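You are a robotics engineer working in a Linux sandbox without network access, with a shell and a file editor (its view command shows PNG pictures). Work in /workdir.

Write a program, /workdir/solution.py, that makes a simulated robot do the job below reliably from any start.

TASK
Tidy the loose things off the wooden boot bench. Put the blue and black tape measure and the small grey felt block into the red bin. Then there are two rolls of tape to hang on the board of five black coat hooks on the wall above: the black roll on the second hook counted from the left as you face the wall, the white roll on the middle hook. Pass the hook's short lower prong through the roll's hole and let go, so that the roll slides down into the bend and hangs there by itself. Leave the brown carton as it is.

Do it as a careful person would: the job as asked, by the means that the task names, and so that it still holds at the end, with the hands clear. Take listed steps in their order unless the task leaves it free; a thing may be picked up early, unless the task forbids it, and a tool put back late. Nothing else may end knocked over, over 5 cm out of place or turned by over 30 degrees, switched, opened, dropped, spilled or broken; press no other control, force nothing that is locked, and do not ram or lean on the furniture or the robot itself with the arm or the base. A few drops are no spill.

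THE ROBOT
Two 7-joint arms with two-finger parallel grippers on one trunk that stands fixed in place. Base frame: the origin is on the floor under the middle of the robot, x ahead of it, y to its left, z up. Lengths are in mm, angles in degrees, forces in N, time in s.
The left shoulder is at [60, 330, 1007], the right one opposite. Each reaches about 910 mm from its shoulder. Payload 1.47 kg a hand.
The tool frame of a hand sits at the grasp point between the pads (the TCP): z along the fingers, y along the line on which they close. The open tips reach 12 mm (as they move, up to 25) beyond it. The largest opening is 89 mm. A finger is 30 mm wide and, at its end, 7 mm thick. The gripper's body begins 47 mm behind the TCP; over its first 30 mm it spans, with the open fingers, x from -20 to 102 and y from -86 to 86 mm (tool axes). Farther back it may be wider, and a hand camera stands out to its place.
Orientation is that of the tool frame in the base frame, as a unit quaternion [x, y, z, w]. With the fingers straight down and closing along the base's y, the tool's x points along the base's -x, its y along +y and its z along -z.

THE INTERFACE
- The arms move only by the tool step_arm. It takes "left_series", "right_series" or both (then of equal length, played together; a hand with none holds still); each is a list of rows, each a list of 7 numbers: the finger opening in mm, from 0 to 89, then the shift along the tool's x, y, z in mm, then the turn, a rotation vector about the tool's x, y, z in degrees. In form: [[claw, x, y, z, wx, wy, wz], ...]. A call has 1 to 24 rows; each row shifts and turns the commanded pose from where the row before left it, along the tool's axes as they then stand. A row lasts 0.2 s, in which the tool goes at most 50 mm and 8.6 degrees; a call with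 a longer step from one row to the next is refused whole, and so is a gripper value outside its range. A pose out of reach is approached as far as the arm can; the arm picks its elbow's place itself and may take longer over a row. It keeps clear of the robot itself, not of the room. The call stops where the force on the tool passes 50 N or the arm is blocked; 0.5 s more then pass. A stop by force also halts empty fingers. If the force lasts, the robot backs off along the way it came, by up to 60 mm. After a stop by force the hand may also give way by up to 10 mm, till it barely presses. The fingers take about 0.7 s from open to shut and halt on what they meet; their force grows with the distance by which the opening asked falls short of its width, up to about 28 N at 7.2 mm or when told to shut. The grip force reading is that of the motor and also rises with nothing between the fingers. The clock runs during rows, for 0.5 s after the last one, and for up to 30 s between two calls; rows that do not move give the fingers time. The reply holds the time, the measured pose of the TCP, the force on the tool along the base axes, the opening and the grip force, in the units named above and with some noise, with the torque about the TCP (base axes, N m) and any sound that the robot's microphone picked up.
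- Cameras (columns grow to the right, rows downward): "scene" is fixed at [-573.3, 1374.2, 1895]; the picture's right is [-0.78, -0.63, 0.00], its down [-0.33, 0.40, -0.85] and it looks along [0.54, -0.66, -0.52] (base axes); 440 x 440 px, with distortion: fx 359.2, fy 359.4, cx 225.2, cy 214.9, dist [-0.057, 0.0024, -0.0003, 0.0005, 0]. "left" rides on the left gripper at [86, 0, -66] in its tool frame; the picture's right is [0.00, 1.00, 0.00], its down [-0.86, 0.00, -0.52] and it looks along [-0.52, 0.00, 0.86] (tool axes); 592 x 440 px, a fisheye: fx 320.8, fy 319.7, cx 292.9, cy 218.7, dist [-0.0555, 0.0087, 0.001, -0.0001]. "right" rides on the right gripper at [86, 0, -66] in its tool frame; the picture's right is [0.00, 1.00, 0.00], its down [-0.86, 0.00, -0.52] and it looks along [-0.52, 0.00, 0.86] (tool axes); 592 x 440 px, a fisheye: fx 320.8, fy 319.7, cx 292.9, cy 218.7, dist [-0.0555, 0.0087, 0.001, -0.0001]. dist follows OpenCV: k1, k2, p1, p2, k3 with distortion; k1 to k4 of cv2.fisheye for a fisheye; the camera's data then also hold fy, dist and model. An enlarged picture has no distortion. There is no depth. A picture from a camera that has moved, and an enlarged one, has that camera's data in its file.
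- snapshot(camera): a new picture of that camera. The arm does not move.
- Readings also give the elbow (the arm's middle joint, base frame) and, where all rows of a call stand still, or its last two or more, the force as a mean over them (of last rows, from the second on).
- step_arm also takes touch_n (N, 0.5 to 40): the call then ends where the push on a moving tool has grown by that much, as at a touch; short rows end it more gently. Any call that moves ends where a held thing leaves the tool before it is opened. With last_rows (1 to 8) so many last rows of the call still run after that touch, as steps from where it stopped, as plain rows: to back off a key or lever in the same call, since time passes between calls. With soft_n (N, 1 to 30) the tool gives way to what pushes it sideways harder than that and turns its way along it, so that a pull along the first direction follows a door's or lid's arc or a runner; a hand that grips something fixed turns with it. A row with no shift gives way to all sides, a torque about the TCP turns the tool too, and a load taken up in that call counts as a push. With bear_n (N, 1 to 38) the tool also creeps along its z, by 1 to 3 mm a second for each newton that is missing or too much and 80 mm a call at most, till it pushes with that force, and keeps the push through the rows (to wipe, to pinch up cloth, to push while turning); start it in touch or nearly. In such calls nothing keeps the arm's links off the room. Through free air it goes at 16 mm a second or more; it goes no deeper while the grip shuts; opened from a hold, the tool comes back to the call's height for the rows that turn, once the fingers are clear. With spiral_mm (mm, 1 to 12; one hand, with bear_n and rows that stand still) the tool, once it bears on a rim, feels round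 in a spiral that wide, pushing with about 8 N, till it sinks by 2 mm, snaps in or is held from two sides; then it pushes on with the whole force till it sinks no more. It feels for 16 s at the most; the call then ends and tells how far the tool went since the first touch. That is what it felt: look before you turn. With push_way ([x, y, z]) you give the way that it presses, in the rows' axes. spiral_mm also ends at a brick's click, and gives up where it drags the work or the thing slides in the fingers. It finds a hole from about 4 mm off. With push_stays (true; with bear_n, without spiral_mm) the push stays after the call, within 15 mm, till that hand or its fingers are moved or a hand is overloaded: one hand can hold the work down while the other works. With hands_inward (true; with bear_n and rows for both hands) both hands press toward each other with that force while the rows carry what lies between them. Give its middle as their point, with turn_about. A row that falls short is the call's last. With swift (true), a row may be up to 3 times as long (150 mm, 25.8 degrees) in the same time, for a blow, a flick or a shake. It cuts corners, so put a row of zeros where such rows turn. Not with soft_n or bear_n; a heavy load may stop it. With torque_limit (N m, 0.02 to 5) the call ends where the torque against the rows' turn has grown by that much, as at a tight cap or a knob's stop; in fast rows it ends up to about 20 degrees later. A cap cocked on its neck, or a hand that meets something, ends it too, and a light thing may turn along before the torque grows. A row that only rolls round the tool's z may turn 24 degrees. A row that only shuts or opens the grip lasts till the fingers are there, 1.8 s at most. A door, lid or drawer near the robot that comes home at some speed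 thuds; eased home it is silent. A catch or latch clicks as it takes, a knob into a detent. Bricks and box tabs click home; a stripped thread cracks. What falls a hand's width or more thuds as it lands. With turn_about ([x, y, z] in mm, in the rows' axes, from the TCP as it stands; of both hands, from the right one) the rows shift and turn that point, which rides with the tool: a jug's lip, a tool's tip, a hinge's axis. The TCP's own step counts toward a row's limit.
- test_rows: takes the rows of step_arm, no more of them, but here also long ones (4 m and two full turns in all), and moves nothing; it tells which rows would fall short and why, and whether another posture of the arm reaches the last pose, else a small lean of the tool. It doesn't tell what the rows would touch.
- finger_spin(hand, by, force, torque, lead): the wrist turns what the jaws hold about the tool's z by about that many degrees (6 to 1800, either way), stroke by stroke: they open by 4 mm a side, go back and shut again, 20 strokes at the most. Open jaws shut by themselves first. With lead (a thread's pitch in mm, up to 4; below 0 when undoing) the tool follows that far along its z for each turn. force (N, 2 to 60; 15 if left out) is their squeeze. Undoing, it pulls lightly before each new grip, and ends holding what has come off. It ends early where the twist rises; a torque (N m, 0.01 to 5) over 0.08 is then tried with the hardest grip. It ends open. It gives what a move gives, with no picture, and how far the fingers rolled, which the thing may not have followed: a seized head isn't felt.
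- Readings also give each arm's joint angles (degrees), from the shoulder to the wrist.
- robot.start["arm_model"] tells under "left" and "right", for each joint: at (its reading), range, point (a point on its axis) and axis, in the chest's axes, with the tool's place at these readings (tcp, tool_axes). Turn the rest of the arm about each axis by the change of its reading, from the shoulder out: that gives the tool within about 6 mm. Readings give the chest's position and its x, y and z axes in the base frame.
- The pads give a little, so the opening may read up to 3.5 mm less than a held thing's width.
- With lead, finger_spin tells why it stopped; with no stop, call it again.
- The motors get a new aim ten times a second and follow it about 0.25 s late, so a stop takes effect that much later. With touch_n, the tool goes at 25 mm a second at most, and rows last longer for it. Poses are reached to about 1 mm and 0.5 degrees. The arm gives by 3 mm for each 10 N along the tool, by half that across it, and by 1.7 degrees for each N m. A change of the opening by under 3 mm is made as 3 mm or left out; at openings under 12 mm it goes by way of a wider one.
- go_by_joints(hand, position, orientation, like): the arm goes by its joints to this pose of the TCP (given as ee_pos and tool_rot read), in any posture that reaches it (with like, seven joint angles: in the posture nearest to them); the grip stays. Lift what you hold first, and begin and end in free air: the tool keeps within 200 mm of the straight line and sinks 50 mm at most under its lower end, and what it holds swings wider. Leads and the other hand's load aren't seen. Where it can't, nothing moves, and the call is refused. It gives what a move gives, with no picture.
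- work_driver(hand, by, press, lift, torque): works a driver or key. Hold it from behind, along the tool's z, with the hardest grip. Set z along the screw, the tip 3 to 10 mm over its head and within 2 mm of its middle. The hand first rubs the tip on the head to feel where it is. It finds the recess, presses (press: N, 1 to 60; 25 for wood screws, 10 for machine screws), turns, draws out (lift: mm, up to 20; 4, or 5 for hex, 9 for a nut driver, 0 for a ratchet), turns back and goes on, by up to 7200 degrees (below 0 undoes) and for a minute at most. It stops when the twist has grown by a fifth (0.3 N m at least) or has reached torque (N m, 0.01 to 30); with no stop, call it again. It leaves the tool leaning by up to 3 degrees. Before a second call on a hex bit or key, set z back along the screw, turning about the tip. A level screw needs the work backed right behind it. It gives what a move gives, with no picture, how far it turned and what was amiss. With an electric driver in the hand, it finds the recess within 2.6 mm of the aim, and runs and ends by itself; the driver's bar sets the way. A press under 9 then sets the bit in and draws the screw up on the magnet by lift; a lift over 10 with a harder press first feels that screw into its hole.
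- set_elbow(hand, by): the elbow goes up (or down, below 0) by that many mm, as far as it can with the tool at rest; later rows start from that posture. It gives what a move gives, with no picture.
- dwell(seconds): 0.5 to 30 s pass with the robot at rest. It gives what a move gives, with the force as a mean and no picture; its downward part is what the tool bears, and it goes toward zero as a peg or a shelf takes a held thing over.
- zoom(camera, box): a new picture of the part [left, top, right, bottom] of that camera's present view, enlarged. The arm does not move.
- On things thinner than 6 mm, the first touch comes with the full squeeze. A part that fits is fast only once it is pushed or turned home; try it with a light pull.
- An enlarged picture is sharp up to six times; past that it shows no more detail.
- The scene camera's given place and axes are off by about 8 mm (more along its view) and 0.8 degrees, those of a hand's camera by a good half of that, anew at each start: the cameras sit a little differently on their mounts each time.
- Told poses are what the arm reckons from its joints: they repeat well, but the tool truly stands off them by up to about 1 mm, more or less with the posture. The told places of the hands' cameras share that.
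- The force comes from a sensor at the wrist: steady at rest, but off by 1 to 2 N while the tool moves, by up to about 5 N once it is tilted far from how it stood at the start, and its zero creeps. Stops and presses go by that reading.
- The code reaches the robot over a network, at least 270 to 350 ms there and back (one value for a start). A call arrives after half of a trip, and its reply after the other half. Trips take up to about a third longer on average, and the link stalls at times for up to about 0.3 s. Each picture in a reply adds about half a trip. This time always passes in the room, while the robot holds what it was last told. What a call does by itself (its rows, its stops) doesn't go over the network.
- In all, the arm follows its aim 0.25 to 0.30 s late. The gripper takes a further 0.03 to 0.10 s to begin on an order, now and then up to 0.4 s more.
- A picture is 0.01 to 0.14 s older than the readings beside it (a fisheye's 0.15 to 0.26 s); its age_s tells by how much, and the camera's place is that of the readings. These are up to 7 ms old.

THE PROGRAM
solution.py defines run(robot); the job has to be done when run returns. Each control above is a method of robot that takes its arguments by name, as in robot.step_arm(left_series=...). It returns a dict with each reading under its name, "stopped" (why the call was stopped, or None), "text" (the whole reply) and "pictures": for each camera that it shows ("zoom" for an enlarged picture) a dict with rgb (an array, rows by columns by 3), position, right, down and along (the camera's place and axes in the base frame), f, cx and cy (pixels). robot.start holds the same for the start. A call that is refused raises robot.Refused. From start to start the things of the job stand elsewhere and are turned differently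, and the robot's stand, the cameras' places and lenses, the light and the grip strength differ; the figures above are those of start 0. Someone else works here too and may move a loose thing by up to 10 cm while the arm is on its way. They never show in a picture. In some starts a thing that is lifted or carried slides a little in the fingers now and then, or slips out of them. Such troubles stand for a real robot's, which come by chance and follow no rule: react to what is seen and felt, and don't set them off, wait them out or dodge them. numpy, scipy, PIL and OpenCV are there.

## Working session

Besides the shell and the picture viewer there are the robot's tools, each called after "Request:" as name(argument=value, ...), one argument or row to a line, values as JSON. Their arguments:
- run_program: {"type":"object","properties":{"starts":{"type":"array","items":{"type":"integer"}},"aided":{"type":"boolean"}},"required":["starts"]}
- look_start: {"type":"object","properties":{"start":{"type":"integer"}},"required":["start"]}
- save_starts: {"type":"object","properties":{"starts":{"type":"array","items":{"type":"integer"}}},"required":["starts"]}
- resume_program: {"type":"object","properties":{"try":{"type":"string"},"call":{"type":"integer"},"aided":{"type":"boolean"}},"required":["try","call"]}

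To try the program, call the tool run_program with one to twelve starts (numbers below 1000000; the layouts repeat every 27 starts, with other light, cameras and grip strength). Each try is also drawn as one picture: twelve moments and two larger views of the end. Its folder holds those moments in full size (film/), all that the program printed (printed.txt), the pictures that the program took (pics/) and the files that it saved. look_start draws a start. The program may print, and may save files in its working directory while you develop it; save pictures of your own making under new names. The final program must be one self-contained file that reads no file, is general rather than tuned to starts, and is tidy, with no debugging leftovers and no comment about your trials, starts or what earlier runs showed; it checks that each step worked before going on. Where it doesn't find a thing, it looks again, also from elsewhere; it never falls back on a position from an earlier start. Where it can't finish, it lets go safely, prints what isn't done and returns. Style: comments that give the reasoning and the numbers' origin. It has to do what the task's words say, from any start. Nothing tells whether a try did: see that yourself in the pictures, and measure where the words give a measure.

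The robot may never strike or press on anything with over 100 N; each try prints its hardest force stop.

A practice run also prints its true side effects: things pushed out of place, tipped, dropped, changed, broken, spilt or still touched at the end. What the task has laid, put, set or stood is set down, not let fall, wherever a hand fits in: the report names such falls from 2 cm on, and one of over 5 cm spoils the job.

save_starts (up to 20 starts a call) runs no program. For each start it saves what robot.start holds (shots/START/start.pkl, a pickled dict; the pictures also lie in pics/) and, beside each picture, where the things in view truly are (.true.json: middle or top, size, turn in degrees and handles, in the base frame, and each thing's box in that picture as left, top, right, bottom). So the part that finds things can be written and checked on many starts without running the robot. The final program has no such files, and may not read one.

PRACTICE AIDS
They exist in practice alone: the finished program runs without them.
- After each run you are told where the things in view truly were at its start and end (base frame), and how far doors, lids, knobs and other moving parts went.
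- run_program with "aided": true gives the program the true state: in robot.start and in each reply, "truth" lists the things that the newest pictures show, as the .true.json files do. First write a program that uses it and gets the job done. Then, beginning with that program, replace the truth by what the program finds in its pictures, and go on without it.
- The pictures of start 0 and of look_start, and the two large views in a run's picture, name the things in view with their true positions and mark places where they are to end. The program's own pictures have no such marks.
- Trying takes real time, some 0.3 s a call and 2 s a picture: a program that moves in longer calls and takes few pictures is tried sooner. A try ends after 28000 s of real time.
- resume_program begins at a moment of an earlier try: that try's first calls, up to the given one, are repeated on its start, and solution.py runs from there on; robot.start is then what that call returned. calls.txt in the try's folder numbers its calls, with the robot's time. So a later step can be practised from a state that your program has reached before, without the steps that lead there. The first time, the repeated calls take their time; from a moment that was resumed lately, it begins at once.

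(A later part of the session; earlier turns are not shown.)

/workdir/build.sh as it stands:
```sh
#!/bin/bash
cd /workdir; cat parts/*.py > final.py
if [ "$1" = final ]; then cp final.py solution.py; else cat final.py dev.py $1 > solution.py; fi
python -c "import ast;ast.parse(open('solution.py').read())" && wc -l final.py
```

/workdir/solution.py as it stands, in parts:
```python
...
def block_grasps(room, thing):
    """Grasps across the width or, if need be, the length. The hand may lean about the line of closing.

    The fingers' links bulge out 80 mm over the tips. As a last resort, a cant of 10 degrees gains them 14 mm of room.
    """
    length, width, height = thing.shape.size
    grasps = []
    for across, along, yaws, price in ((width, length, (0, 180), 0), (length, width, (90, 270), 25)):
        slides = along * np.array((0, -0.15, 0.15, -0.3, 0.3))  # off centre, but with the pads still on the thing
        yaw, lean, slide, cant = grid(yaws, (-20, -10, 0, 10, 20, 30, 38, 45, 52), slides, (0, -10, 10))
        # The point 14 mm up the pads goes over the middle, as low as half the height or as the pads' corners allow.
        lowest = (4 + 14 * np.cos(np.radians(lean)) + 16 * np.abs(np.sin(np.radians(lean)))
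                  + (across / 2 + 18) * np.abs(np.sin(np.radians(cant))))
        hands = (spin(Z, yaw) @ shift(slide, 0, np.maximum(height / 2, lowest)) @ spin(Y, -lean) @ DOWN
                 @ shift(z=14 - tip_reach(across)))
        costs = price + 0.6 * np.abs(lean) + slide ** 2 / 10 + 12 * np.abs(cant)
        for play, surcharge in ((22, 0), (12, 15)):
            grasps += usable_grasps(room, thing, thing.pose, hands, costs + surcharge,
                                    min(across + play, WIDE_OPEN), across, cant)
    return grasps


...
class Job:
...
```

```bash
cd /workdir && cat > x_slide.py <<'EOF'
Job.hang = lambda s, r: None
EOF
./build.sh x_slide.py && sed -i 's/slides = along \* np.array((0, -0.15, 0.15, -0.3, 0.3))/slides = along * np.array((-0.3, 0.3))/' solution.py && grep -n "slides = " solution.py
```

```text
1665 final.py
1172:        slides = along * np.array((-0.3, 0.3))  # off centre, but with the pads still on the thing
```

Request:
run_program(
  starts=[648012,648026,648009,648003,648024],
  aided=true,
)

```text
start 648012: the program ran to its end; ended at 126 s after 56 calls; force stops 0; side effects: none; picture: runs/047_start648012/film.png
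truly, at the start (base frame, mm): tape measure middle [607.0, 320.0, 493.0], turned -75.0 degrees; parts bin middle [509.0, 65.0, 490.0], turned 35.0 degrees; felt block middle [390.0, 519.0, 477.0], turned 139.0 degrees; tape roll middle [134.0, 700.0, 480.0], turned -45.0 degrees; second coat hooks hook top [180.0, 732.0, 1568.0], turned -45.0 degrees; tape roll middle [233.0, 601.0, 480.0], turned -45.0 degrees
truly, at the end (base frame, mm): tape measure middle [494.0, 108.0, 497.0], turned -70.0 degrees; parts bin middle [509.0, 65.0, 490.0], turned 35.0 degrees; felt block middle [504.0, 19.0, 481.0], turned 125.0 degrees; tape roll middle [134.0, 700.0, 480.0], turned -45.0 degrees; second coat hooks hook top [180.0, 732.0, 1568.0], turned -45.0 degrees; tape roll middle [233.0, 601.0, 480.0], turned -45.0 degrees
[126] Done.

start 648026: the program ran to its end; ended at 117 s after 49 calls; force stops 0; side effects: none; picture: runs/047_start648026/film.png
truly, at the start (base frame, mm): tape measure middle [710.0, -395.0, 493.0], turned -141.0 degrees; parts bin middle [569.0, -622.0, 490.0], turned 45.0 degrees; felt block middle [526.0, -102.0, 477.0], turned -7.0 degrees; tape roll middle [640.0, 100.0, 480.0], turned -90.0 degrees; second coat hooks hook top [695.0, 90.0, 1568.0], turned -90.0 degrees; tape roll middle [640.0, -40.0, 480.0], turned -90.0 degrees; third coat hooks hook top [695.0, -50.0, 1568.0], turned -90.0 degrees
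truly, at the end (base frame, mm): tape measure middle [603.0, -657.0, 497.0], turned -151.0 degrees; parts bin middle [569.0, -622.0, 490.0], turned 45.0 degrees; felt block middle [564.0, -595.0, 481.0], turned -15.0 degrees; tape roll middle [640.0, 100.0, 480.0], turned -90.0 degrees; second coat hooks hook top [695.0, 90.0, 1568.0], turned -90.0 degrees; tape roll middle [640.0, -40.0, 480.0], turned -90.0 degrees; third coat hooks hook top [695.0, -50.0, 1568.0], turned -90.0 degrees
[117] Done.

start 648009: the program ran to its end; ended at 104 s after 49 calls; force stops 0; side effects: none; picture: runs/047_start648009/film.png
truly, at the start (base frame, mm): tape measure middle [479.0, -248.0, 493.0], turned -160.0 degrees; parts bin middle [539.0, -449.0, 490.0], turned -24.0 degrees; felt block middle [603.0, 24.0, 477.0], turned 141.0 degrees; tape roll middle [540.0, 300.0, 480.0], turned -90.0 degrees; second coat hooks hook top [595.0, 290.0, 1568.0], turned -90.0 degrees; tape roll middle [540.0, 160.0, 480.0], turned -90.0 degrees; third coat hooks hook top [595.0, 150.0, 1568.0], turned -90.0 degrees
truly, at the end (base frame, mm): tape measure middle [522.0, -494.0, 497.0], turned 156.0 degrees; parts bin middle [539.0, -449.0, 490.0], turned -24.0 degrees; felt block middle [552.0, -429.0, 481.0], turned 141.0 degrees; tape roll middle [540.0, 300.0, 480.0], turned -90.0 degrees; second coat hooks hook top [595.0, 290.0, 1568.0], turned -90.0 degrees; tape roll middle [540.0, 160.0, 480.0], turned -90.0 degrees; third coat hooks hook top [595.0, 150.0, 1568.0], turned -90.0 degrees
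[104] Done.

start 648003: the program ran to its end; ended at 129 s after 60 calls; force stops 0; side effects: none; picture: runs/047_start648003/film.png
truly, at the start (base frame, mm): tape measure middle [453.0, -124.0, 493.0], turned 53.0 degrees; parts bin middle [453.0, -433.0, 490.0], turned -118.0 degrees; felt block middle [643.0, -70.0, 477.0], turned -65.0 degrees; tape roll middle [590.0, 350.0, 480.0], turned -90.0 degrees; second coat hooks hook top [645.0, 340.0, 1568.0], turned -90.0 degrees; tape roll middle [590.0, 210.0, 480.0], turned -90.0 degrees; third coat hooks hook top [645.0, 200.0, 1568.0], turned -90.0 degrees
truly, at the end (base frame, mm): tape measure middle [401.0, -404.0, 497.0], turned 63.0 degrees; parts bin middle [453.0, -433.0, 490.0], turned -118.0 degrees; felt block middle [495.0, -438.0, 481.0], turned -73.0 degrees; tape roll middle [590.0, 350.0, 480.0], turned -90.0 degrees; second coat hooks hook top [645.0, 340.0, 1568.0], turned -90.0 degrees; tape roll middle [590.0, 210.0, 480.0], turned -90.0 degrees; third coat hooks hook top [645.0, 200.0, 1568.0], turned -90.0 degrees
[129] Done.

start 648024: the program ran to its end; ended at 202 s after 82 calls; force stops 0; side effects: none; picture: runs/047_start648024/film.png
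truly, at the start (base frame, mm): tape measure middle [548.0, -94.0, 493.0], turned 17.0 degrees; parts bin middle [451.0, -369.0, 490.0], turned -3.0 degrees; felt block middle [534.0, 271.0, 477.0], turned -113.0 degrees; tape roll middle [640.0, 400.0, 480.0], turned -90.0 degrees; second coat hooks hook top [695.0, 390.0, 1568.0], turned -90.0 degrees; tape roll middle [640.0, 260.0, 480.0], turned -90.0 degrees; third coat hooks hook top [695.0, 250.0, 1568.0], turned -90.0 degrees
truly, at the end (base frame, mm): tape measure middle [447.0, -430.0, 497.0], turned -4.0 degrees; parts bin middle [451.0, -369.0, 490.0], turned -3.0 degrees; felt block middle [437.0, -357.0, 481.0], turned -138.0 degrees; tape roll middle [640.0, 400.0, 480.0], turned -90.0 degrees; second coat hooks hook top [695.0, 390.0, 1568.0], turned -90.0 degrees; tape roll middle [640.0, 260.0, 480.0], turned -90.0 degrees; third coat hooks hook top [695.0, 250.0, 1568.0], turned -90.0 degrees
[202] Done.
```

```bash
cd /workdir && for d in runs/047_*; do echo == $d; f=$(find $d -name log.txt); grep -h "plan\|in hand\|feel\|Setback\|STOPPED\|SOUND" $f | cut -c1-200; done; ./build.sh final; cp solution.py final_048.py
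```

```text
== runs/047_start648003
[0s c0] plan tape measure right at [ 458.2 -130.8  497.2] lean 0 yaw 141 open 89.0 cost 34 held [ 9.6  0.  37.2] tests 0 cpu 3
[20s c8] feel False off [ 0.4 -1.1  0.1] F [ 0.3  0.1 -0.1]
[24s c11] in hand: slid [-0.1 -0.7 -0.7] tilt 1
[36s c17] in hand: slid [0.9 0.3 0. ] tilt 1
[46s c21] feel True off [ 0.5  0.2 11.4] F [ 0.4  0.4 -2.6]
[50s c24] plan felt block right at [626.3 -76.6 484.8] lean 10 yaw -155 open 89.0 cost 54 held [-11.2   0.   27.2] tests 0 cpu 9
[74s c34] feel False off [-0.4  0.4  0.8] F [0.3 0.1 0. ]
[79s c37] in hand: slid [-1.6  0.5  1.2] tilt 0
[95s c45] in hand: slid [-1.2  0.8  1.1] tilt 0
[108s c51] feel True off [ 0.1  0.2 12.7] F [ 0.5  0.4 -0.4]
== runs/047_start648009
[0s c0] plan tape measure right at [ 484.1 -259.8  497.2] lean 0 yaw 112 open 89.0 cost 34 held [ 9.6  0.  37.2] tests 0 cpu 3
[18s c6] feel False off [ 0.2  1.1 -1.1] F [-0.1  0.   0.3]
[22s c9] in hand: slid [ 0.   0.4 -0.2] tilt 1
[30s c13] in hand: slid [ 0.3 -0.3 -1. ] tilt 0
[42s c19] feel True off [ 0.7  0.4 11.3] F [ 0.1 -0.4 -2.4]
[45s c22] plan felt block right at [589.1  42.1 490.8] lean 20 yaw 139 open 72 cost 72 held [-12.   -0.   37.1] tests 0 cpu 7
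[64s c29] feel False off [-1.7  1.8 -0.1] F [-0.1 -0.1  0.4]
[68s c32] in hand: slid [-1.9  1.5 -0.2] tilt 0
[78s c36] in hand: slid [-1.8  0.6  0.9] tilt 0
[89s c41] feel True off [-0.1 -0.1 11.6] F [0.  0.4 0.3]
== runs/047_start648012
[0s c0] plan tape measure left at [615.3 294.4 501. ] lean 45 yaw 57 open 44 cost 122 held [-8.4 -0.  49.6] tests 0 cpu 3
[26s c8] feel False off [-0.1 -0.2 -1. ] F [0.3 0.4 0. ]
[30s c11] in hand: slid [ 0.7  0.6 -0.9] tilt 1
[37s c16] in hand: slid [ 0.4 -0.2 -0.8] tilt 1
[48s c21] feel True off [ 0.4 -0.1 11.6] F [ 0.   0.1 -3.2]
[52s c24] plan felt block left at [377.8 508.8 484.8] lean 10 yaw -177 open 89.0 cost 54 held [-11.2   0.   27.2] tests 0 cpu 8
[75s c33] feel False off [1.4 0.7 0.1] F [ 0.   0.1 -0.3]
[79s c36] in hand: slid [ 1.7 -0.5 -0.4] tilt 0
[99s c43] in hand: slid [ 1.6  0.2 -0.7] tilt 0
[111s c49] feel True off [-0.1 -0.1 12.2] F [ 0.1 -0.2  0. ]
== runs/047_start648024
[0s c0] plan tape measure right at [543.  -88.8 497.2] lean 0 yaw -69 open 89.0 cost 34 held [ 9.6  0.  37.2] tests 0 cpu 2
[21s c6] feel False off [ 0.  -0.9 -0.2] F [-0.2 -0.1  0.3]
[26s c9] in hand: slid [-1.6 -0.  -0.2] tilt 1
[31s c12] in hand: slid [-1.3  0.8  0.6] tilt 1
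[41s c16] feel True off [-0.3 -0.  12. ] F [-0.2  0.1 -2.4]
[44s c19] plan felt block right at [522.8 242.2 499.2] lean 39 yaw 61 open 72 cost 187 held [-3.4 -0.  47.1] tests 0 cpu 8
[57s c25] plan felt block left at [518.9 278.  484.8] lean 10 yaw 158 open 89.0 cost 54 held [-11.2   0.   27.2] tests 0 cpu 24
[120s c41] feel False off [-1.4  0.7 -0. ] F [-0.6 -0.3  0. ]
[124s c44] in hand: slid [-2.1 -0.1  1.1] tilt 0
[130s c47] in hand: slid [-2.  -0.6  0.6] tilt 0
[142s c53] feel True off [ 0.9 -0.3 12.1] F [ 0.2  0.1 -0.2]
[145s c56] plan felt block right at [ 478.8 -183.5  486.7] lean 0 yaw 60 open 72 cost 44 held [-21.   -0.   26.7] tests 0 cpu 33
[174s c67] feel False off [0.3 0.2 0.6] F [-0.3 -0.4  0.3]
[178s c70] in hand: slid [-1.7  0.3  1.1] tilt 0
[182s c73] in hand: slid [-1.6  0.2  0.6] tilt 0
[192s c77] feel True off [-0.1 -0.1 12.6] F [-0.1  0.1  0.3]
== runs/047_start648026
[0s c0] plan tape measure right at [ 696.  -411.3  503.5] lean 20 yaw -145 open 54 cost 69 held [-8.8  0.  49.5] tests 0 cpu 3
[21s c6] plan tape measure right at [ 690.5 -409.4  503.5] lean 20 yaw -141 open 54 cost 69 held [-8.8  0.  49.5] tests 0 cpu 5
[29s c8] feel False off [ 0.9  0.5 -1.1] F [-0.1 -0.1  0.2]
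[34s c11] in hand: slid [ 1.6 -0.9 -1.3] tilt 1
[42s c16] in hand: slid [ 1.7 -0.6 -1. ] tilt 1
[54s c21] feel True off [ 0.2  0.3 11.6] F [-0.1  0.3 -2.4]
[57s c24] plan felt block right at [507.  -99.2 486.7] lean 0 yaw -7 open 72 cost 44 held [21.  -0.  26.7] tests 0 cpu 10
[79s c32] feel False off [-0.2 -0.5 -0.4] F [-0.3  0.2  0.3]
[83s c35] in hand: slid [ 2.8 -0.5 -0.3] tilt 0
[90s c38] in hand: slid [ 2.6  0.5 -0.6] tilt 0
[100s c42] feel True off [-0.9  0.  11.9] F [0.1 0.4 0. ]
1665 final.py
```

Request:
run_program(
  starts=[270012,270026,270009,270024,270015,270016,270022,270023,270005,270011,270017,270000],
)

```text
start 270012: the program ran to its end; ended at 431 s after 233 calls; force stops 0; side effects: none; picture: runs/048_start270012/film.png
truly, at the start (base frame, mm): tape measure middle [607.0, 320.0, 493.0], turned -75.0 degrees; parts bin middle [509.0, 65.0, 490.0], turned 35.0 degrees; felt block middle [390.0, 519.0, 477.0], turned 139.0 degrees; tape roll middle [134.0, 700.0, 480.0], turned -45.0 degrees; second coat hooks hook top [180.0, 732.0, 1568.0], turned -45.0 degrees; tape roll middle [233.0, 601.0, 480.0], turned -45.0 degrees; third coat hooks hook top [279.0, 633.0, 1568.0], turned -45.0 degrees
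truly, at the end (base frame, mm): tape measure middle [542.0, 21.0, 497.0], turned -144.0 degrees; parts bin middle [509.0, 65.0, 490.0], turned 35.0 degrees; felt block middle [502.0, 75.0, 481.0], turned 125.0 degrees; tape roll middle [180.0, 732.0, 1498.0], turned -45.0 degrees; second coat hooks hook top [180.0, 732.0, 1568.0], turned -45.0 degrees; tape roll middle [279.0, 633.0, 1498.0], turned 42.0 degrees; third coat hooks hook top [279.0, 633.0, 1568.0], turned -45.0 degrees
Setback: the felt block slipped out of the fingers.
Done.

start 270026: the program ran to its end; ended at 400 s after 226 calls; force stops 0; side effects: none; picture: runs/048_start270026/film.png
truly, at the start (base frame, mm): tape measure middle [710.0, -395.0, 493.0], turned -141.0 degrees; parts bin middle [569.0, -622.0, 490.0], turned 45.0 degrees; felt block middle [526.0, -102.0, 477.0], turned -7.0 degrees; tape roll middle [640.0, 100.0, 480.0], turned -90.0 degrees; second coat hooks hook top [695.0, 90.0, 1568.0], turned -90.0 degrees; tape roll middle [640.0, -40.0, 480.0], turned -90.0 degrees; third coat hooks hook top [695.0, -50.0, 1568.0], turned -90.0 degrees
truly, at the end (base frame, mm): tape measure middle [615.0, -646.0, 497.0], turned -150.0 degrees; parts bin middle [569.0, -622.0, 490.0], turned 45.0 degrees; felt block middle [545.0, -597.0, 481.0], turned -15.0 degrees; tape roll middle [695.0, 90.0, 1498.0], turned -90.0 degrees; second coat hooks hook top [695.0, 90.0, 1568.0], turned -90.0 degrees; tape roll middle [693.0, -50.0, 1498.0], turned -89.0 degrees; third coat hooks hook top [695.0, -50.0, 1568.0], turned -90.0 degrees
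Done.

start 270009: the program ran to its end; ended at 389 s after 215 calls; force stops 0; side effects: none; picture: runs/048_start270009/film.png
truly, at the start (base frame, mm): tape measure middle [479.0, -248.0, 493.0], turned -160.0 degrees; parts bin middle [539.0, -449.0, 490.0], turned -24.0 degrees; felt block middle [603.0, 24.0, 477.0], turned 141.0 degrees; tape roll middle [540.0, 300.0, 480.0], turned -90.0 degrees; second coat hooks hook top [595.0, 290.0, 1568.0], turned -90.0 degrees; tape roll middle [540.0, 160.0, 480.0], turned -90.0 degrees; third coat hooks hook top [595.0, 150.0, 1568.0], turned -90.0 degrees
truly, at the end (base frame, mm): tape measure middle [520.0, -492.0, 497.0], turned -144.0 degrees; parts bin middle [539.0, -449.0, 490.0], turned -24.0 degrees; felt block middle [541.0, -403.0, 481.0], turned 110.0 degrees; tape roll middle [596.0, 290.0, 1498.0], turned -90.0 degrees; second coat hooks hook top [595.0, 290.0, 1568.0], turned -90.0 degrees; tape roll middle [595.0, 150.0, 1498.0], turned -90.0 degrees; third coat hooks hook top [595.0, 150.0, 1568.0], turned -90.0 degrees
Setback: the fingers shut to 0 mm on the felt block.
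Done.

start 270024: the program ran to its end; ended at 458 s after 245 calls; force stops 0; side effects: none; picture: runs/048_start270024/film.png
truly, at the start (base frame, mm): tape measure middle [548.0, -94.0, 493.0], turned 17.0 degrees; parts bin middle [451.0, -369.0, 490.0], turned -3.0 degrees; felt block middle [534.0, 271.0, 477.0], turned -113.0 degrees; tape roll middle [640.0, 400.0, 480.0], turned -90.0 degrees; second coat hooks hook top [695.0, 390.0, 1568.0], turned -90.0 degrees; tape roll middle [640.0, 260.0, 480.0], turned -90.0 degrees; third coat hooks hook top [695.0, 250.0, 1568.0], turned -90.0 degrees
truly, at the end (base frame, mm): tape measure middle [450.0, -415.0, 497.0], turned -2.0 degrees; parts bin middle [451.0, -369.0, 490.0], turned -3.0 degrees; felt block middle [456.0, -334.0, 481.0], turned -122.0 degrees; tape roll middle [696.0, 392.0, 1498.0], turned -90.0 degrees; second coat hooks hook top [695.0, 390.0, 1568.0], turned -90.0 degrees; tape roll middle [696.0, 250.0, 1498.0], turned -90.0 degrees; third coat hooks hook top [695.0, 250.0, 1568.0], turned -90.0 degrees
Done.

start 270015: the program ran to its end; ended at 340 s after 198 calls; force stops 0; side effects: none; picture: runs/048_start270015/film.png
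truly, at the start (base frame, mm): tape measure middle [276.0, 444.0, 493.0], turned 140.0 degrees; parts bin middle [659.0, 160.0, 490.0], turned 158.0 degrees; felt block middle [443.0, 297.0, 477.0], turned 99.0 degrees; tape roll middle [170.0, 735.0, 480.0], turned -45.0 degrees; second coat hooks hook top [216.0, 767.0, 1568.0], turned -45.0 degrees; tape roll middle [269.0, 636.0, 480.0], turned -45.0 degrees; third coat hooks hook top [315.0, 668.0, 1568.0], turned -45.0 degrees
truly, at the end (base frame, mm): tape measure middle [644.0, 116.0, 497.0], turned 158.0 degrees; parts bin middle [659.0, 160.0, 490.0], turned 158.0 degrees; felt block middle [672.0, 195.0, 481.0], turned 98.0 degrees; tape roll middle [216.0, 768.0, 1498.0], turned -45.0 degrees; second coat hooks hook top [216.0, 767.0, 1568.0], turned -45.0 degrees; tape roll middle [314.0, 667.0, 1498.0], turned -62.0 degrees; third coat hooks hook top [315.0, 668.0, 1568.0], turned -45.0 degrees
Done.

start 270016: the program ran to its end; ended at 631 s after 327 calls; force stops 0; side effects: none; picture: runs/048_start270016/film.png
truly, at the start (base frame, mm): tape measure middle [613.0, -96.0, 493.0], turned 179.0 degrees; parts bin middle [539.0, -315.0, 490.0], turned 175.0 degrees; felt block middle [508.0, 219.0, 477.0], turned -178.0 degrees; tape roll middle [540.0, 500.0, 480.0], turned -90.0 degrees; second coat hooks hook top [595.0, 490.0, 1568.0], turned -90.0 degrees; tape roll middle [540.0, 360.0, 480.0], turned -90.0 degrees; third coat hooks hook top [595.0, 350.0, 1568.0], turned -90.0 degrees
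truly, at the end (base frame, mm): tape measure middle [534.0, -364.0, 497.0], turned 174.0 degrees; parts bin middle [539.0, -315.0, 490.0], turned 175.0 degrees; felt block middle [541.0, -304.0, 481.0], turned 176.0 degrees; tape roll middle [594.0, 490.0, 1498.0], turned -90.0 degrees; second coat hooks hook top [595.0, 490.0, 1568.0], turned -90.0 degrees; tape roll middle [594.0, 349.0, 1498.0], turned -90.0 degrees; third coat hooks hook top [595.0, 350.0, 1568.0], turned -90.0 degrees
Setback: the tape measure slipped out of the fingers.
Setback: the tape measure slipped out of the fingers.
Setback: the felt block slipped out of the fingers.
Setback: the felt block slipped out of the fingers.
Setback: the felt block slipped out of the fingers.
Setback: the fingers shut to 50 mm on the felt block.
Done.

start 270022: the program ran to its end; ended at 525 s after 288 calls; force stops 0; side effects: none; picture: runs/048_start270022/film.png
truly, at the start (base frame, mm): tape measure middle [292.0, -348.0, 493.0], turned 67.0 degrees; parts bin middle [78.0, -671.0, 490.0], turned -49.0 degrees; felt block middle [382.0, -611.0, 477.0], turned 136.0 degrees; tape roll middle [665.0, -240.0, 480.0], turned -135.0 degrees; second coat hooks hook top [697.0, -286.0, 1568.0], turned -135.0 degrees; tape roll middle [566.0, -339.0, 480.0], turned -135.0 degrees; third coat hooks hook top [598.0, -385.0, 1568.0], turned -135.0 degrees
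truly, at the end (base frame, mm): tape measure middle [41.0, -703.0, 497.0], turned 71.0 degrees; parts bin middle [78.0, -671.0, 490.0], turned -49.0 degrees; felt block middle [96.0, -637.0, 481.0], turned -49.0 degrees; tape roll middle [696.0, -287.0, 1498.0], turned -122.0 degrees; second coat hooks hook top [697.0, -286.0, 1568.0], turned -135.0 degrees; tape roll middle [598.0, -386.0, 1498.0], turned -135.0 degrees; third coat hooks hook top [598.0, -385.0, 1568.0], turned -135.0 degrees
Setback: the felt block slipped out of the fingers.
Setback: the felt block slipped out of the fingers.
Setback: the felt block slipped out of the fingers.
Setback: the felt block slipped out of the fingers.
Done.

start 270023: the program ran to its end; ended at 448 s after 221 calls; force stops 0; side effects: none; picture: runs/048_start270023/film.png
truly, at the start (base frame, mm): tape measure middle [458.0, 56.0, 493.0], turned -69.0 degrees; parts bin middle [468.0, -299.0, 490.0], turned 72.0 degrees; felt block middle [396.0, 172.0, 477.0], turned -166.0 degrees; tape roll middle [590.0, 450.0, 480.0], turned -90.0 degrees; second coat hooks hook top [645.0, 440.0, 1568.0], turned -90.0 degrees; tape roll middle [590.0, 310.0, 480.0], turned -90.0 degrees; third coat hooks hook top [645.0, 300.0, 1568.0], turned -90.0 degrees
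truly, at the end (base frame, mm): tape measure middle [422.0, -284.0, 497.0], turned -33.0 degrees; parts bin middle [468.0, -299.0, 490.0], turned 72.0 degrees; felt block middle [514.0, -315.0, 481.0], turned 162.0 degrees; tape roll middle [646.0, 440.0, 1498.0], turned -90.0 degrees; second coat hooks hook top [645.0, 440.0, 1568.0], turned -90.0 degrees; tape roll middle [645.0, 300.0, 1498.0], turned -90.0 degrees; third coat hooks hook top [645.0, 300.0, 1568.0], turned -90.0 degrees
Setback: the fingers shut to 0 mm on the felt block.
Done.

start 270005: the program ran to its end; ended at 335 s after 194 calls; force stops 0; side effects: none; picture: runs/048_start270005/film.png
truly, at the start (base frame, mm): tape measure middle [469.0, -155.0, 493.0], turned 111.0 degrees; parts bin middle [472.0, -358.0, 490.0], turned 154.0 degrees; felt block middle [639.0, -221.0, 477.0], turned -153.0 degrees; tape roll middle [590.0, 300.0, 480.0], turned -90.0 degrees; second coat hooks hook top [645.0, 290.0, 1568.0], turned -90.0 degrees; tape roll middle [590.0, 160.0, 480.0], turned -90.0 degrees; third coat hooks hook top [645.0, 150.0, 1568.0], turned -90.0 degrees
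truly, at the end (base frame, mm): tape measure middle [451.0, -400.0, 497.0], turned 94.0 degrees; parts bin middle [472.0, -358.0, 490.0], turned 154.0 degrees; felt block middle [502.0, -331.0, 481.0], turned -160.0 degrees; tape roll middle [645.0, 290.0, 1498.0], turned -90.0 degrees; second coat hooks hook top [645.0, 290.0, 1568.0], turned -90.0 degrees; tape roll middle [644.0, 150.0, 1498.0], turned -91.0 degrees; third coat hooks hook top [645.0, 150.0, 1568.0], turned -90.0 degrees
Done.

start 270011: the program ran to its end; ended at 386 s after 211 calls; force stops 0; side effects: none; picture: runs/048_start270011/film.png
truly, at the start (base frame, mm): tape measure middle [539.0, 0.0, 493.0], turned 27.0 degrees; parts bin middle [655.0, -384.0, 490.0], turned 98.0 degrees; felt block middle [628.0, 32.0, 477.0], turned 103.0 degrees; tape roll middle [740.0, 400.0, 480.0], turned -90.0 degrees; second coat hooks hook top [795.0, 390.0, 1568.0], turned -90.0 degrees; tape roll middle [740.0, 260.0, 480.0], turned -90.0 degrees; third coat hooks hook top [795.0, 250.0, 1568.0], turned -90.0 degrees
truly, at the end (base frame, mm): tape measure middle [608.0, -392.0, 497.0], turned 23.0 degrees; parts bin middle [655.0, -384.0, 490.0], turned 98.0 degrees; felt block middle [706.0, -378.0, 481.0], turned 98.0 degrees; tape roll middle [794.0, 390.0, 1498.0], turned -96.0 degrees; second coat hooks hook top [795.0, 390.0, 1568.0], turned -90.0 degrees; tape roll middle [794.0, 250.0, 1498.0], turned -88.0 degrees; third coat hooks hook top [795.0, 250.0, 1568.0], turned -90.0 degrees
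Done.

start 270017: the program ran to its end; ended at 355 s after 201 calls; force stops 0; side effects: none; picture: runs/048_start270017/film.png
truly, at the start (base frame, mm): tape measure middle [478.0, -136.0, 493.0], turned -178.0 degrees; parts bin middle [430.0, -550.0, 490.0], turned -30.0 degrees; felt block middle [619.0, -106.0, 477.0], turned 177.0 degrees; tape roll middle [590.0, 150.0, 480.0], turned -90.0 degrees; second coat hooks hook top [645.0, 140.0, 1568.0], turned -90.0 degrees; tape roll middle [590.0, 10.0, 480.0], turned -90.0 degrees; third coat hooks hook top [645.0, 0.0, 1568.0], turned -90.0 degrees
truly, at the end (base frame, mm): tape measure middle [405.0, -595.0, 497.0], turned -150.0 degrees; parts bin middle [430.0, -550.0, 490.0], turned -30.0 degrees; felt block middle [434.0, -512.0, 481.0], turned 164.0 degrees; tape roll middle [644.0, 140.0, 1498.0], turned -92.0 degrees; second coat hooks hook top [645.0, 140.0, 1568.0], turned -90.0 degrees; tape roll middle [646.0, 0.0, 1498.0], turned -90.0 degrees; third coat hooks hook top [645.0, 0.0, 1568.0], turned -90.0 degrees
Done.

start 270000: the program ran to its end; ended at 363 s after 208 calls; force stops 0; side effects: none; picture: runs/048_start270000/film.png
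truly, at the start (base frame, mm): tape measure middle [471.0, 275.0, 493.0], turned 41.0 degrees; parts bin middle [607.0, 82.0, 490.0], turned 5.0 degrees; felt block middle [390.0, 451.0, 477.0], turned -19.0 degrees; tape roll middle [134.0, 700.0, 480.0], turned -45.0 degrees; second coat hooks hook top [180.0, 732.0, 1568.0], turned -45.0 degrees; tape roll middle [233.0, 601.0, 480.0], turned -45.0 degrees; third coat hooks hook top [279.0, 633.0, 1568.0], turned -45.0 degrees
truly, at the end (base frame, mm): tape measure middle [611.0, 34.0, 497.0], turned 65.0 degrees; parts bin middle [607.0, 82.0, 490.0], turned 5.0 degrees; felt block middle [589.0, 118.0, 481.0], turned -26.0 degrees; tape roll middle [179.0, 733.0, 1498.0], turned -45.0 degrees; second coat hooks hook top [180.0, 732.0, 1568.0], turned -45.0 degrees; tape roll middle [280.0, 633.0, 1498.0], turned 47.0 degrees; third coat hooks hook top [279.0, 633.0, 1568.0], turned -45.0 degrees
Done.
```

```bash
cd /workdir && cmp solution.py final_048.py && echo same && ls runs | grep 048_ && ls runs/048_start270016 && ls runs/048_start270016/pics | head -50 && head -120 runs/048_start270016/calls.txt | cut -c1-170
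```

```text
same
048_start270000
048_start270005
048_start270009
048_start270011
048_start270012
048_start270015
048_start270016
048_start270017
048_start270022
048_start270023
048_start270024
048_start270026
calls.txt
film
film.png
pics
printed.txt
solution.py
000_left.json
000_left.png
000_right.json
000_right.png
000_scene.json
000_scene.png
008_right.json
008_right.png
025_right.json
025_right.png
032_right.json
032_right.png
041_right.json
041_right.png
051_right.json
051_right.png
059_right.json
059_right.png
068_right.json
068_right.png
073_right.json
073_right.png
084_right.json
084_right.png
093_right.json
093_right.png
112_left.json
112_left.png
123_right.json
123_right.png
140_left.json
140_left.png
151_right.json
151_right.png
159_right.json
159_right.png
163_right.json
163_right.png
176_right.json
176_right.png
180_right.json
180_right.png
195_right.json
195_right.png
199_right.json
199_right.png
207_right.json
207_right.png
214_right.json
214_right.png
1 3.3 s step_arm
2 7.5 s step_arm
3 9.6 s step_arm
4 11.8 s step_arm
5 13.1 s step_arm
6 13.4 s snapshot
7 15.3 s step_arm
8 16.5 s step_arm
9 18.3 s step_arm
10 23.8 s step_arm
11 25.2 s step_arm
12 27.2 s step_arm
13 28.6 s dwell
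14 30.0 s step_arm
15 35.4 s step_arm
16 36.6 s step_arm
17 37.8 s step_arm
18 39.5 s step_arm
19 39.8 s snapshot
20 42.5 s step_arm
21 48.6 s step_arm
22 49.9 s step_arm
23 51.3 s step_arm
24 51.6 s snapshot
25 53.5 s step_arm
26 54.6 s step_arm
27 55.6 s step_arm
28 61.1 s step_arm
29 62.5 s step_arm
30 65.2 s step_arm
31 65.5 s snapshot
32 67.3 s step_arm
33 68.8 s step_arm
34 70.2 s dwell
35 75.8 s step_arm
36 76.9 s step_arm
37 77.9 s step_arm
38 79.6 s step_arm
39 79.9 s snapshot
40 82.8 s step_arm
41 88.5 s step_arm
42 89.6 s step_arm
43 91.0 s set_elbow
44 92.0 s step_arm
45 92.3 s snapshot
46 94.7 s step_arm
47 95.8 s step_arm
48 96.8 s step_arm
49 102.2 s step_arm
50 104.2 s step_arm
51 106.7 s step_arm
52 107.0 s snapshot
53 108.7 s step_arm
54 111.3 s step_arm
55 112.3 s step_arm
56 112.7 s snapshot
57 114.1 s step_arm
58 115.2 s step_arm
59 116.2 s step_arm
60 119.6 s step_arm
61 123.0 s step_arm
62 124.3 s dwell
63 125.6 s step_arm
64 127.6 s step_arm
65 127.9 s snapshot
66 136.2 s step_arm
67 140.0 s step_arm
68 141.7 s set_elbow
69 143.9 s step_arm
70 144.9 s step_arm
71 146.4 s step_arm
72 146.7 s snapshot
73 151.1 s step_arm
74 156.9 s step_arm
75 158.9 s step_arm
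76 161.0 s step_arm
77 162.3 s dwell
78 163.7 s step_arm
79 167.8 s step_arm
80 170.9 s step_arm
81 172.4 s step_arm
82 173.4 s step_arm
83 177.7 s step_arm
84 179.4 s set_elbow
85 182.0 s step_arm
86 183.3 s set_elbow
87 184.3 s step_arm
88 184.7 s snapshot
89 195.0 s step_arm
90 196.3 s step_arm
91 197.8 s set_elbow
92 198.8 s step_arm
93 204.5 s step_arm
94 207.7 s step_arm
95 209.5 s step_arm
96 211.2 s step_arm
97 211.5 s snapshot
98 216.0 s step_arm
99 221.6 s step_arm
100 223.3 s step_arm
101 225.8 s step_arm
102 227.2 s dwell
103 231.5 s step_arm
104 234.6 s step_arm
105 235.7 s step_arm
106 241.9 s step_arm
107 243.5 s set_elbow
108 246.4 s step_arm
109 247.6 s set_elbow
110 248.7 s step_arm
111 249.0 s snapshot
112 258.6 s step_arm
113 260.2 s set_elbow
114 263.6 s step_arm
115 264.9 s set_elbow
116 266.0 s step_arm
117 271.4 s step_arm
118 272.8 s step_arm
119 273.9 s step_arm
120 275.6 s step_arm
```

View /workdir/runs/048_start270016/film.png

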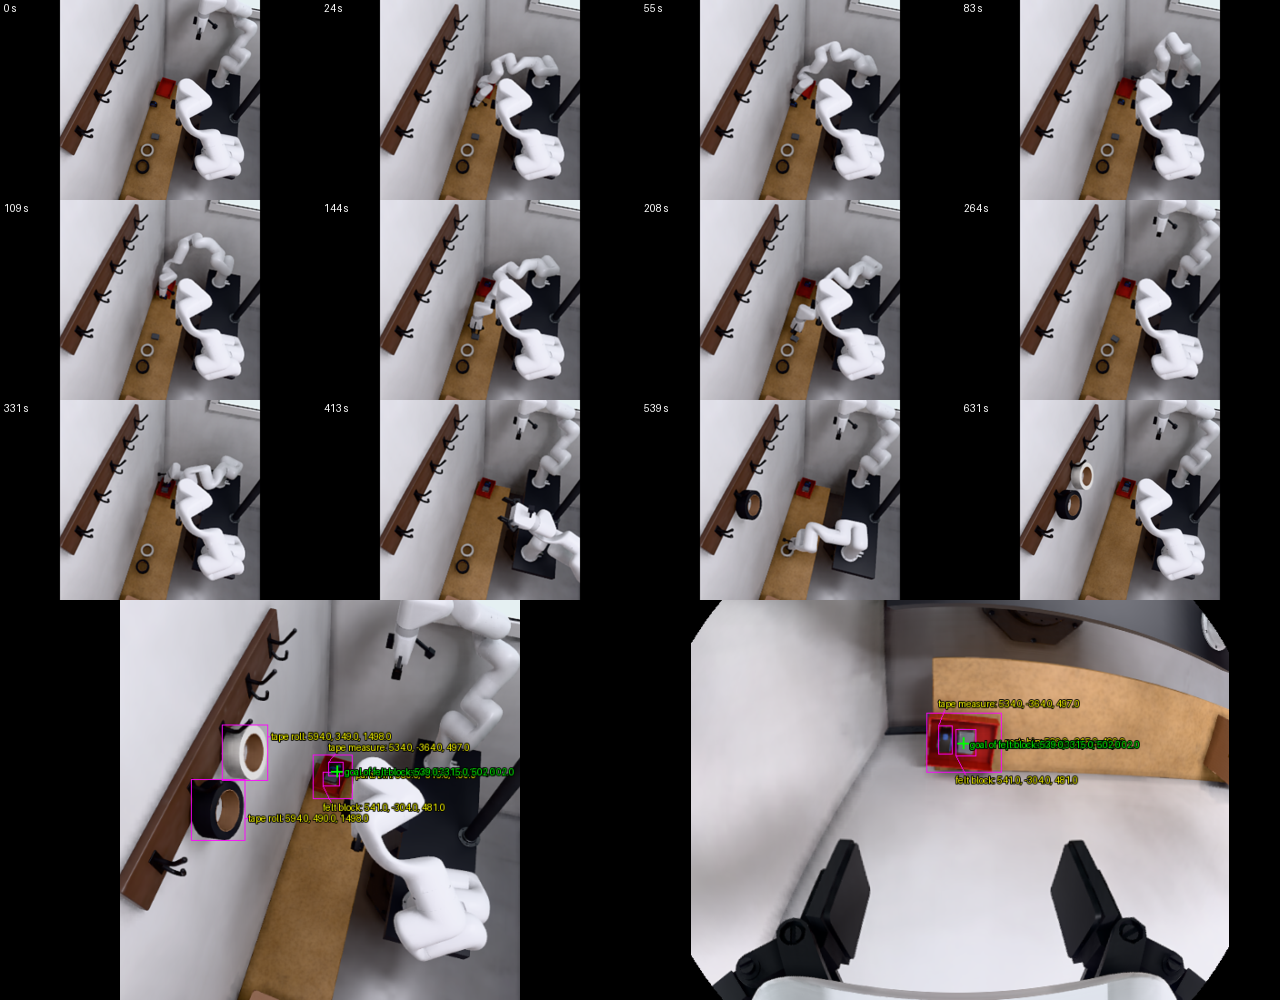

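View /workdir/runs/048_start270022/film.png

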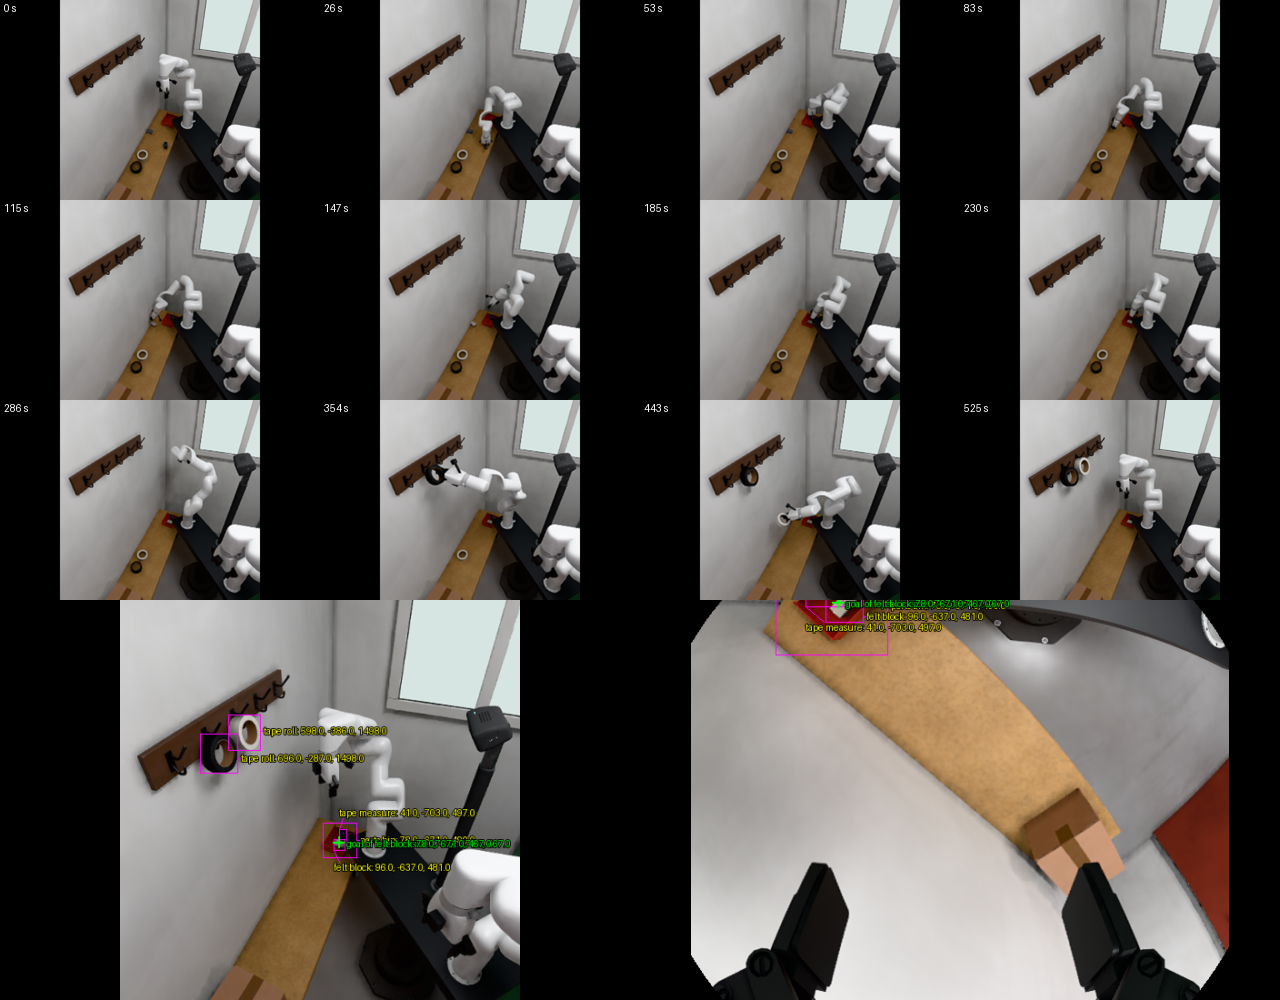

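```bash
cd /workdir && cat > sheet.py <<'EOF'
import sys,glob,cv2,numpy as np
def sheet(run,n,out,cols=5):
    fs=[f for f in sorted(glob.glob(f'runs/{run}/pics/*.png')) if '000_' not in f][:n]
    ims=[]
    for f in fs:
        im=cv2.resize(cv2.imread(f),(355,264));cv2.putText(im,f.split('/')[-1][:-4],(4,16),0,0.55,(0,255,0),2);ims.append(im)
    while len(ims)%cols: ims.append(np.zeros_like(ims[0]))
    cv2.imwrite(out,np.vstack([np.hstack(ims[i:i+cols]) for i in range(0,len(ims),cols)]))
sheet(sys.argv[1],int(sys.argv[2]),sys.argv[3])
EOF
python sheet.py 048_start270016 20 view/s16.png; python sheet.py 048_start270022 20 view/s22.png; python sheet.py 048_start270009 10 view/s09.png; python sheet.py 048_start270023 10 view/s23.png; python -c "
import cv2,numpy as np
cv2.imwrite('view/s0923.png',np.vstack([cv2.imread('view/s09.png'),cv2.imread('view/s23.png')]))"
```

```text
(no output)
```

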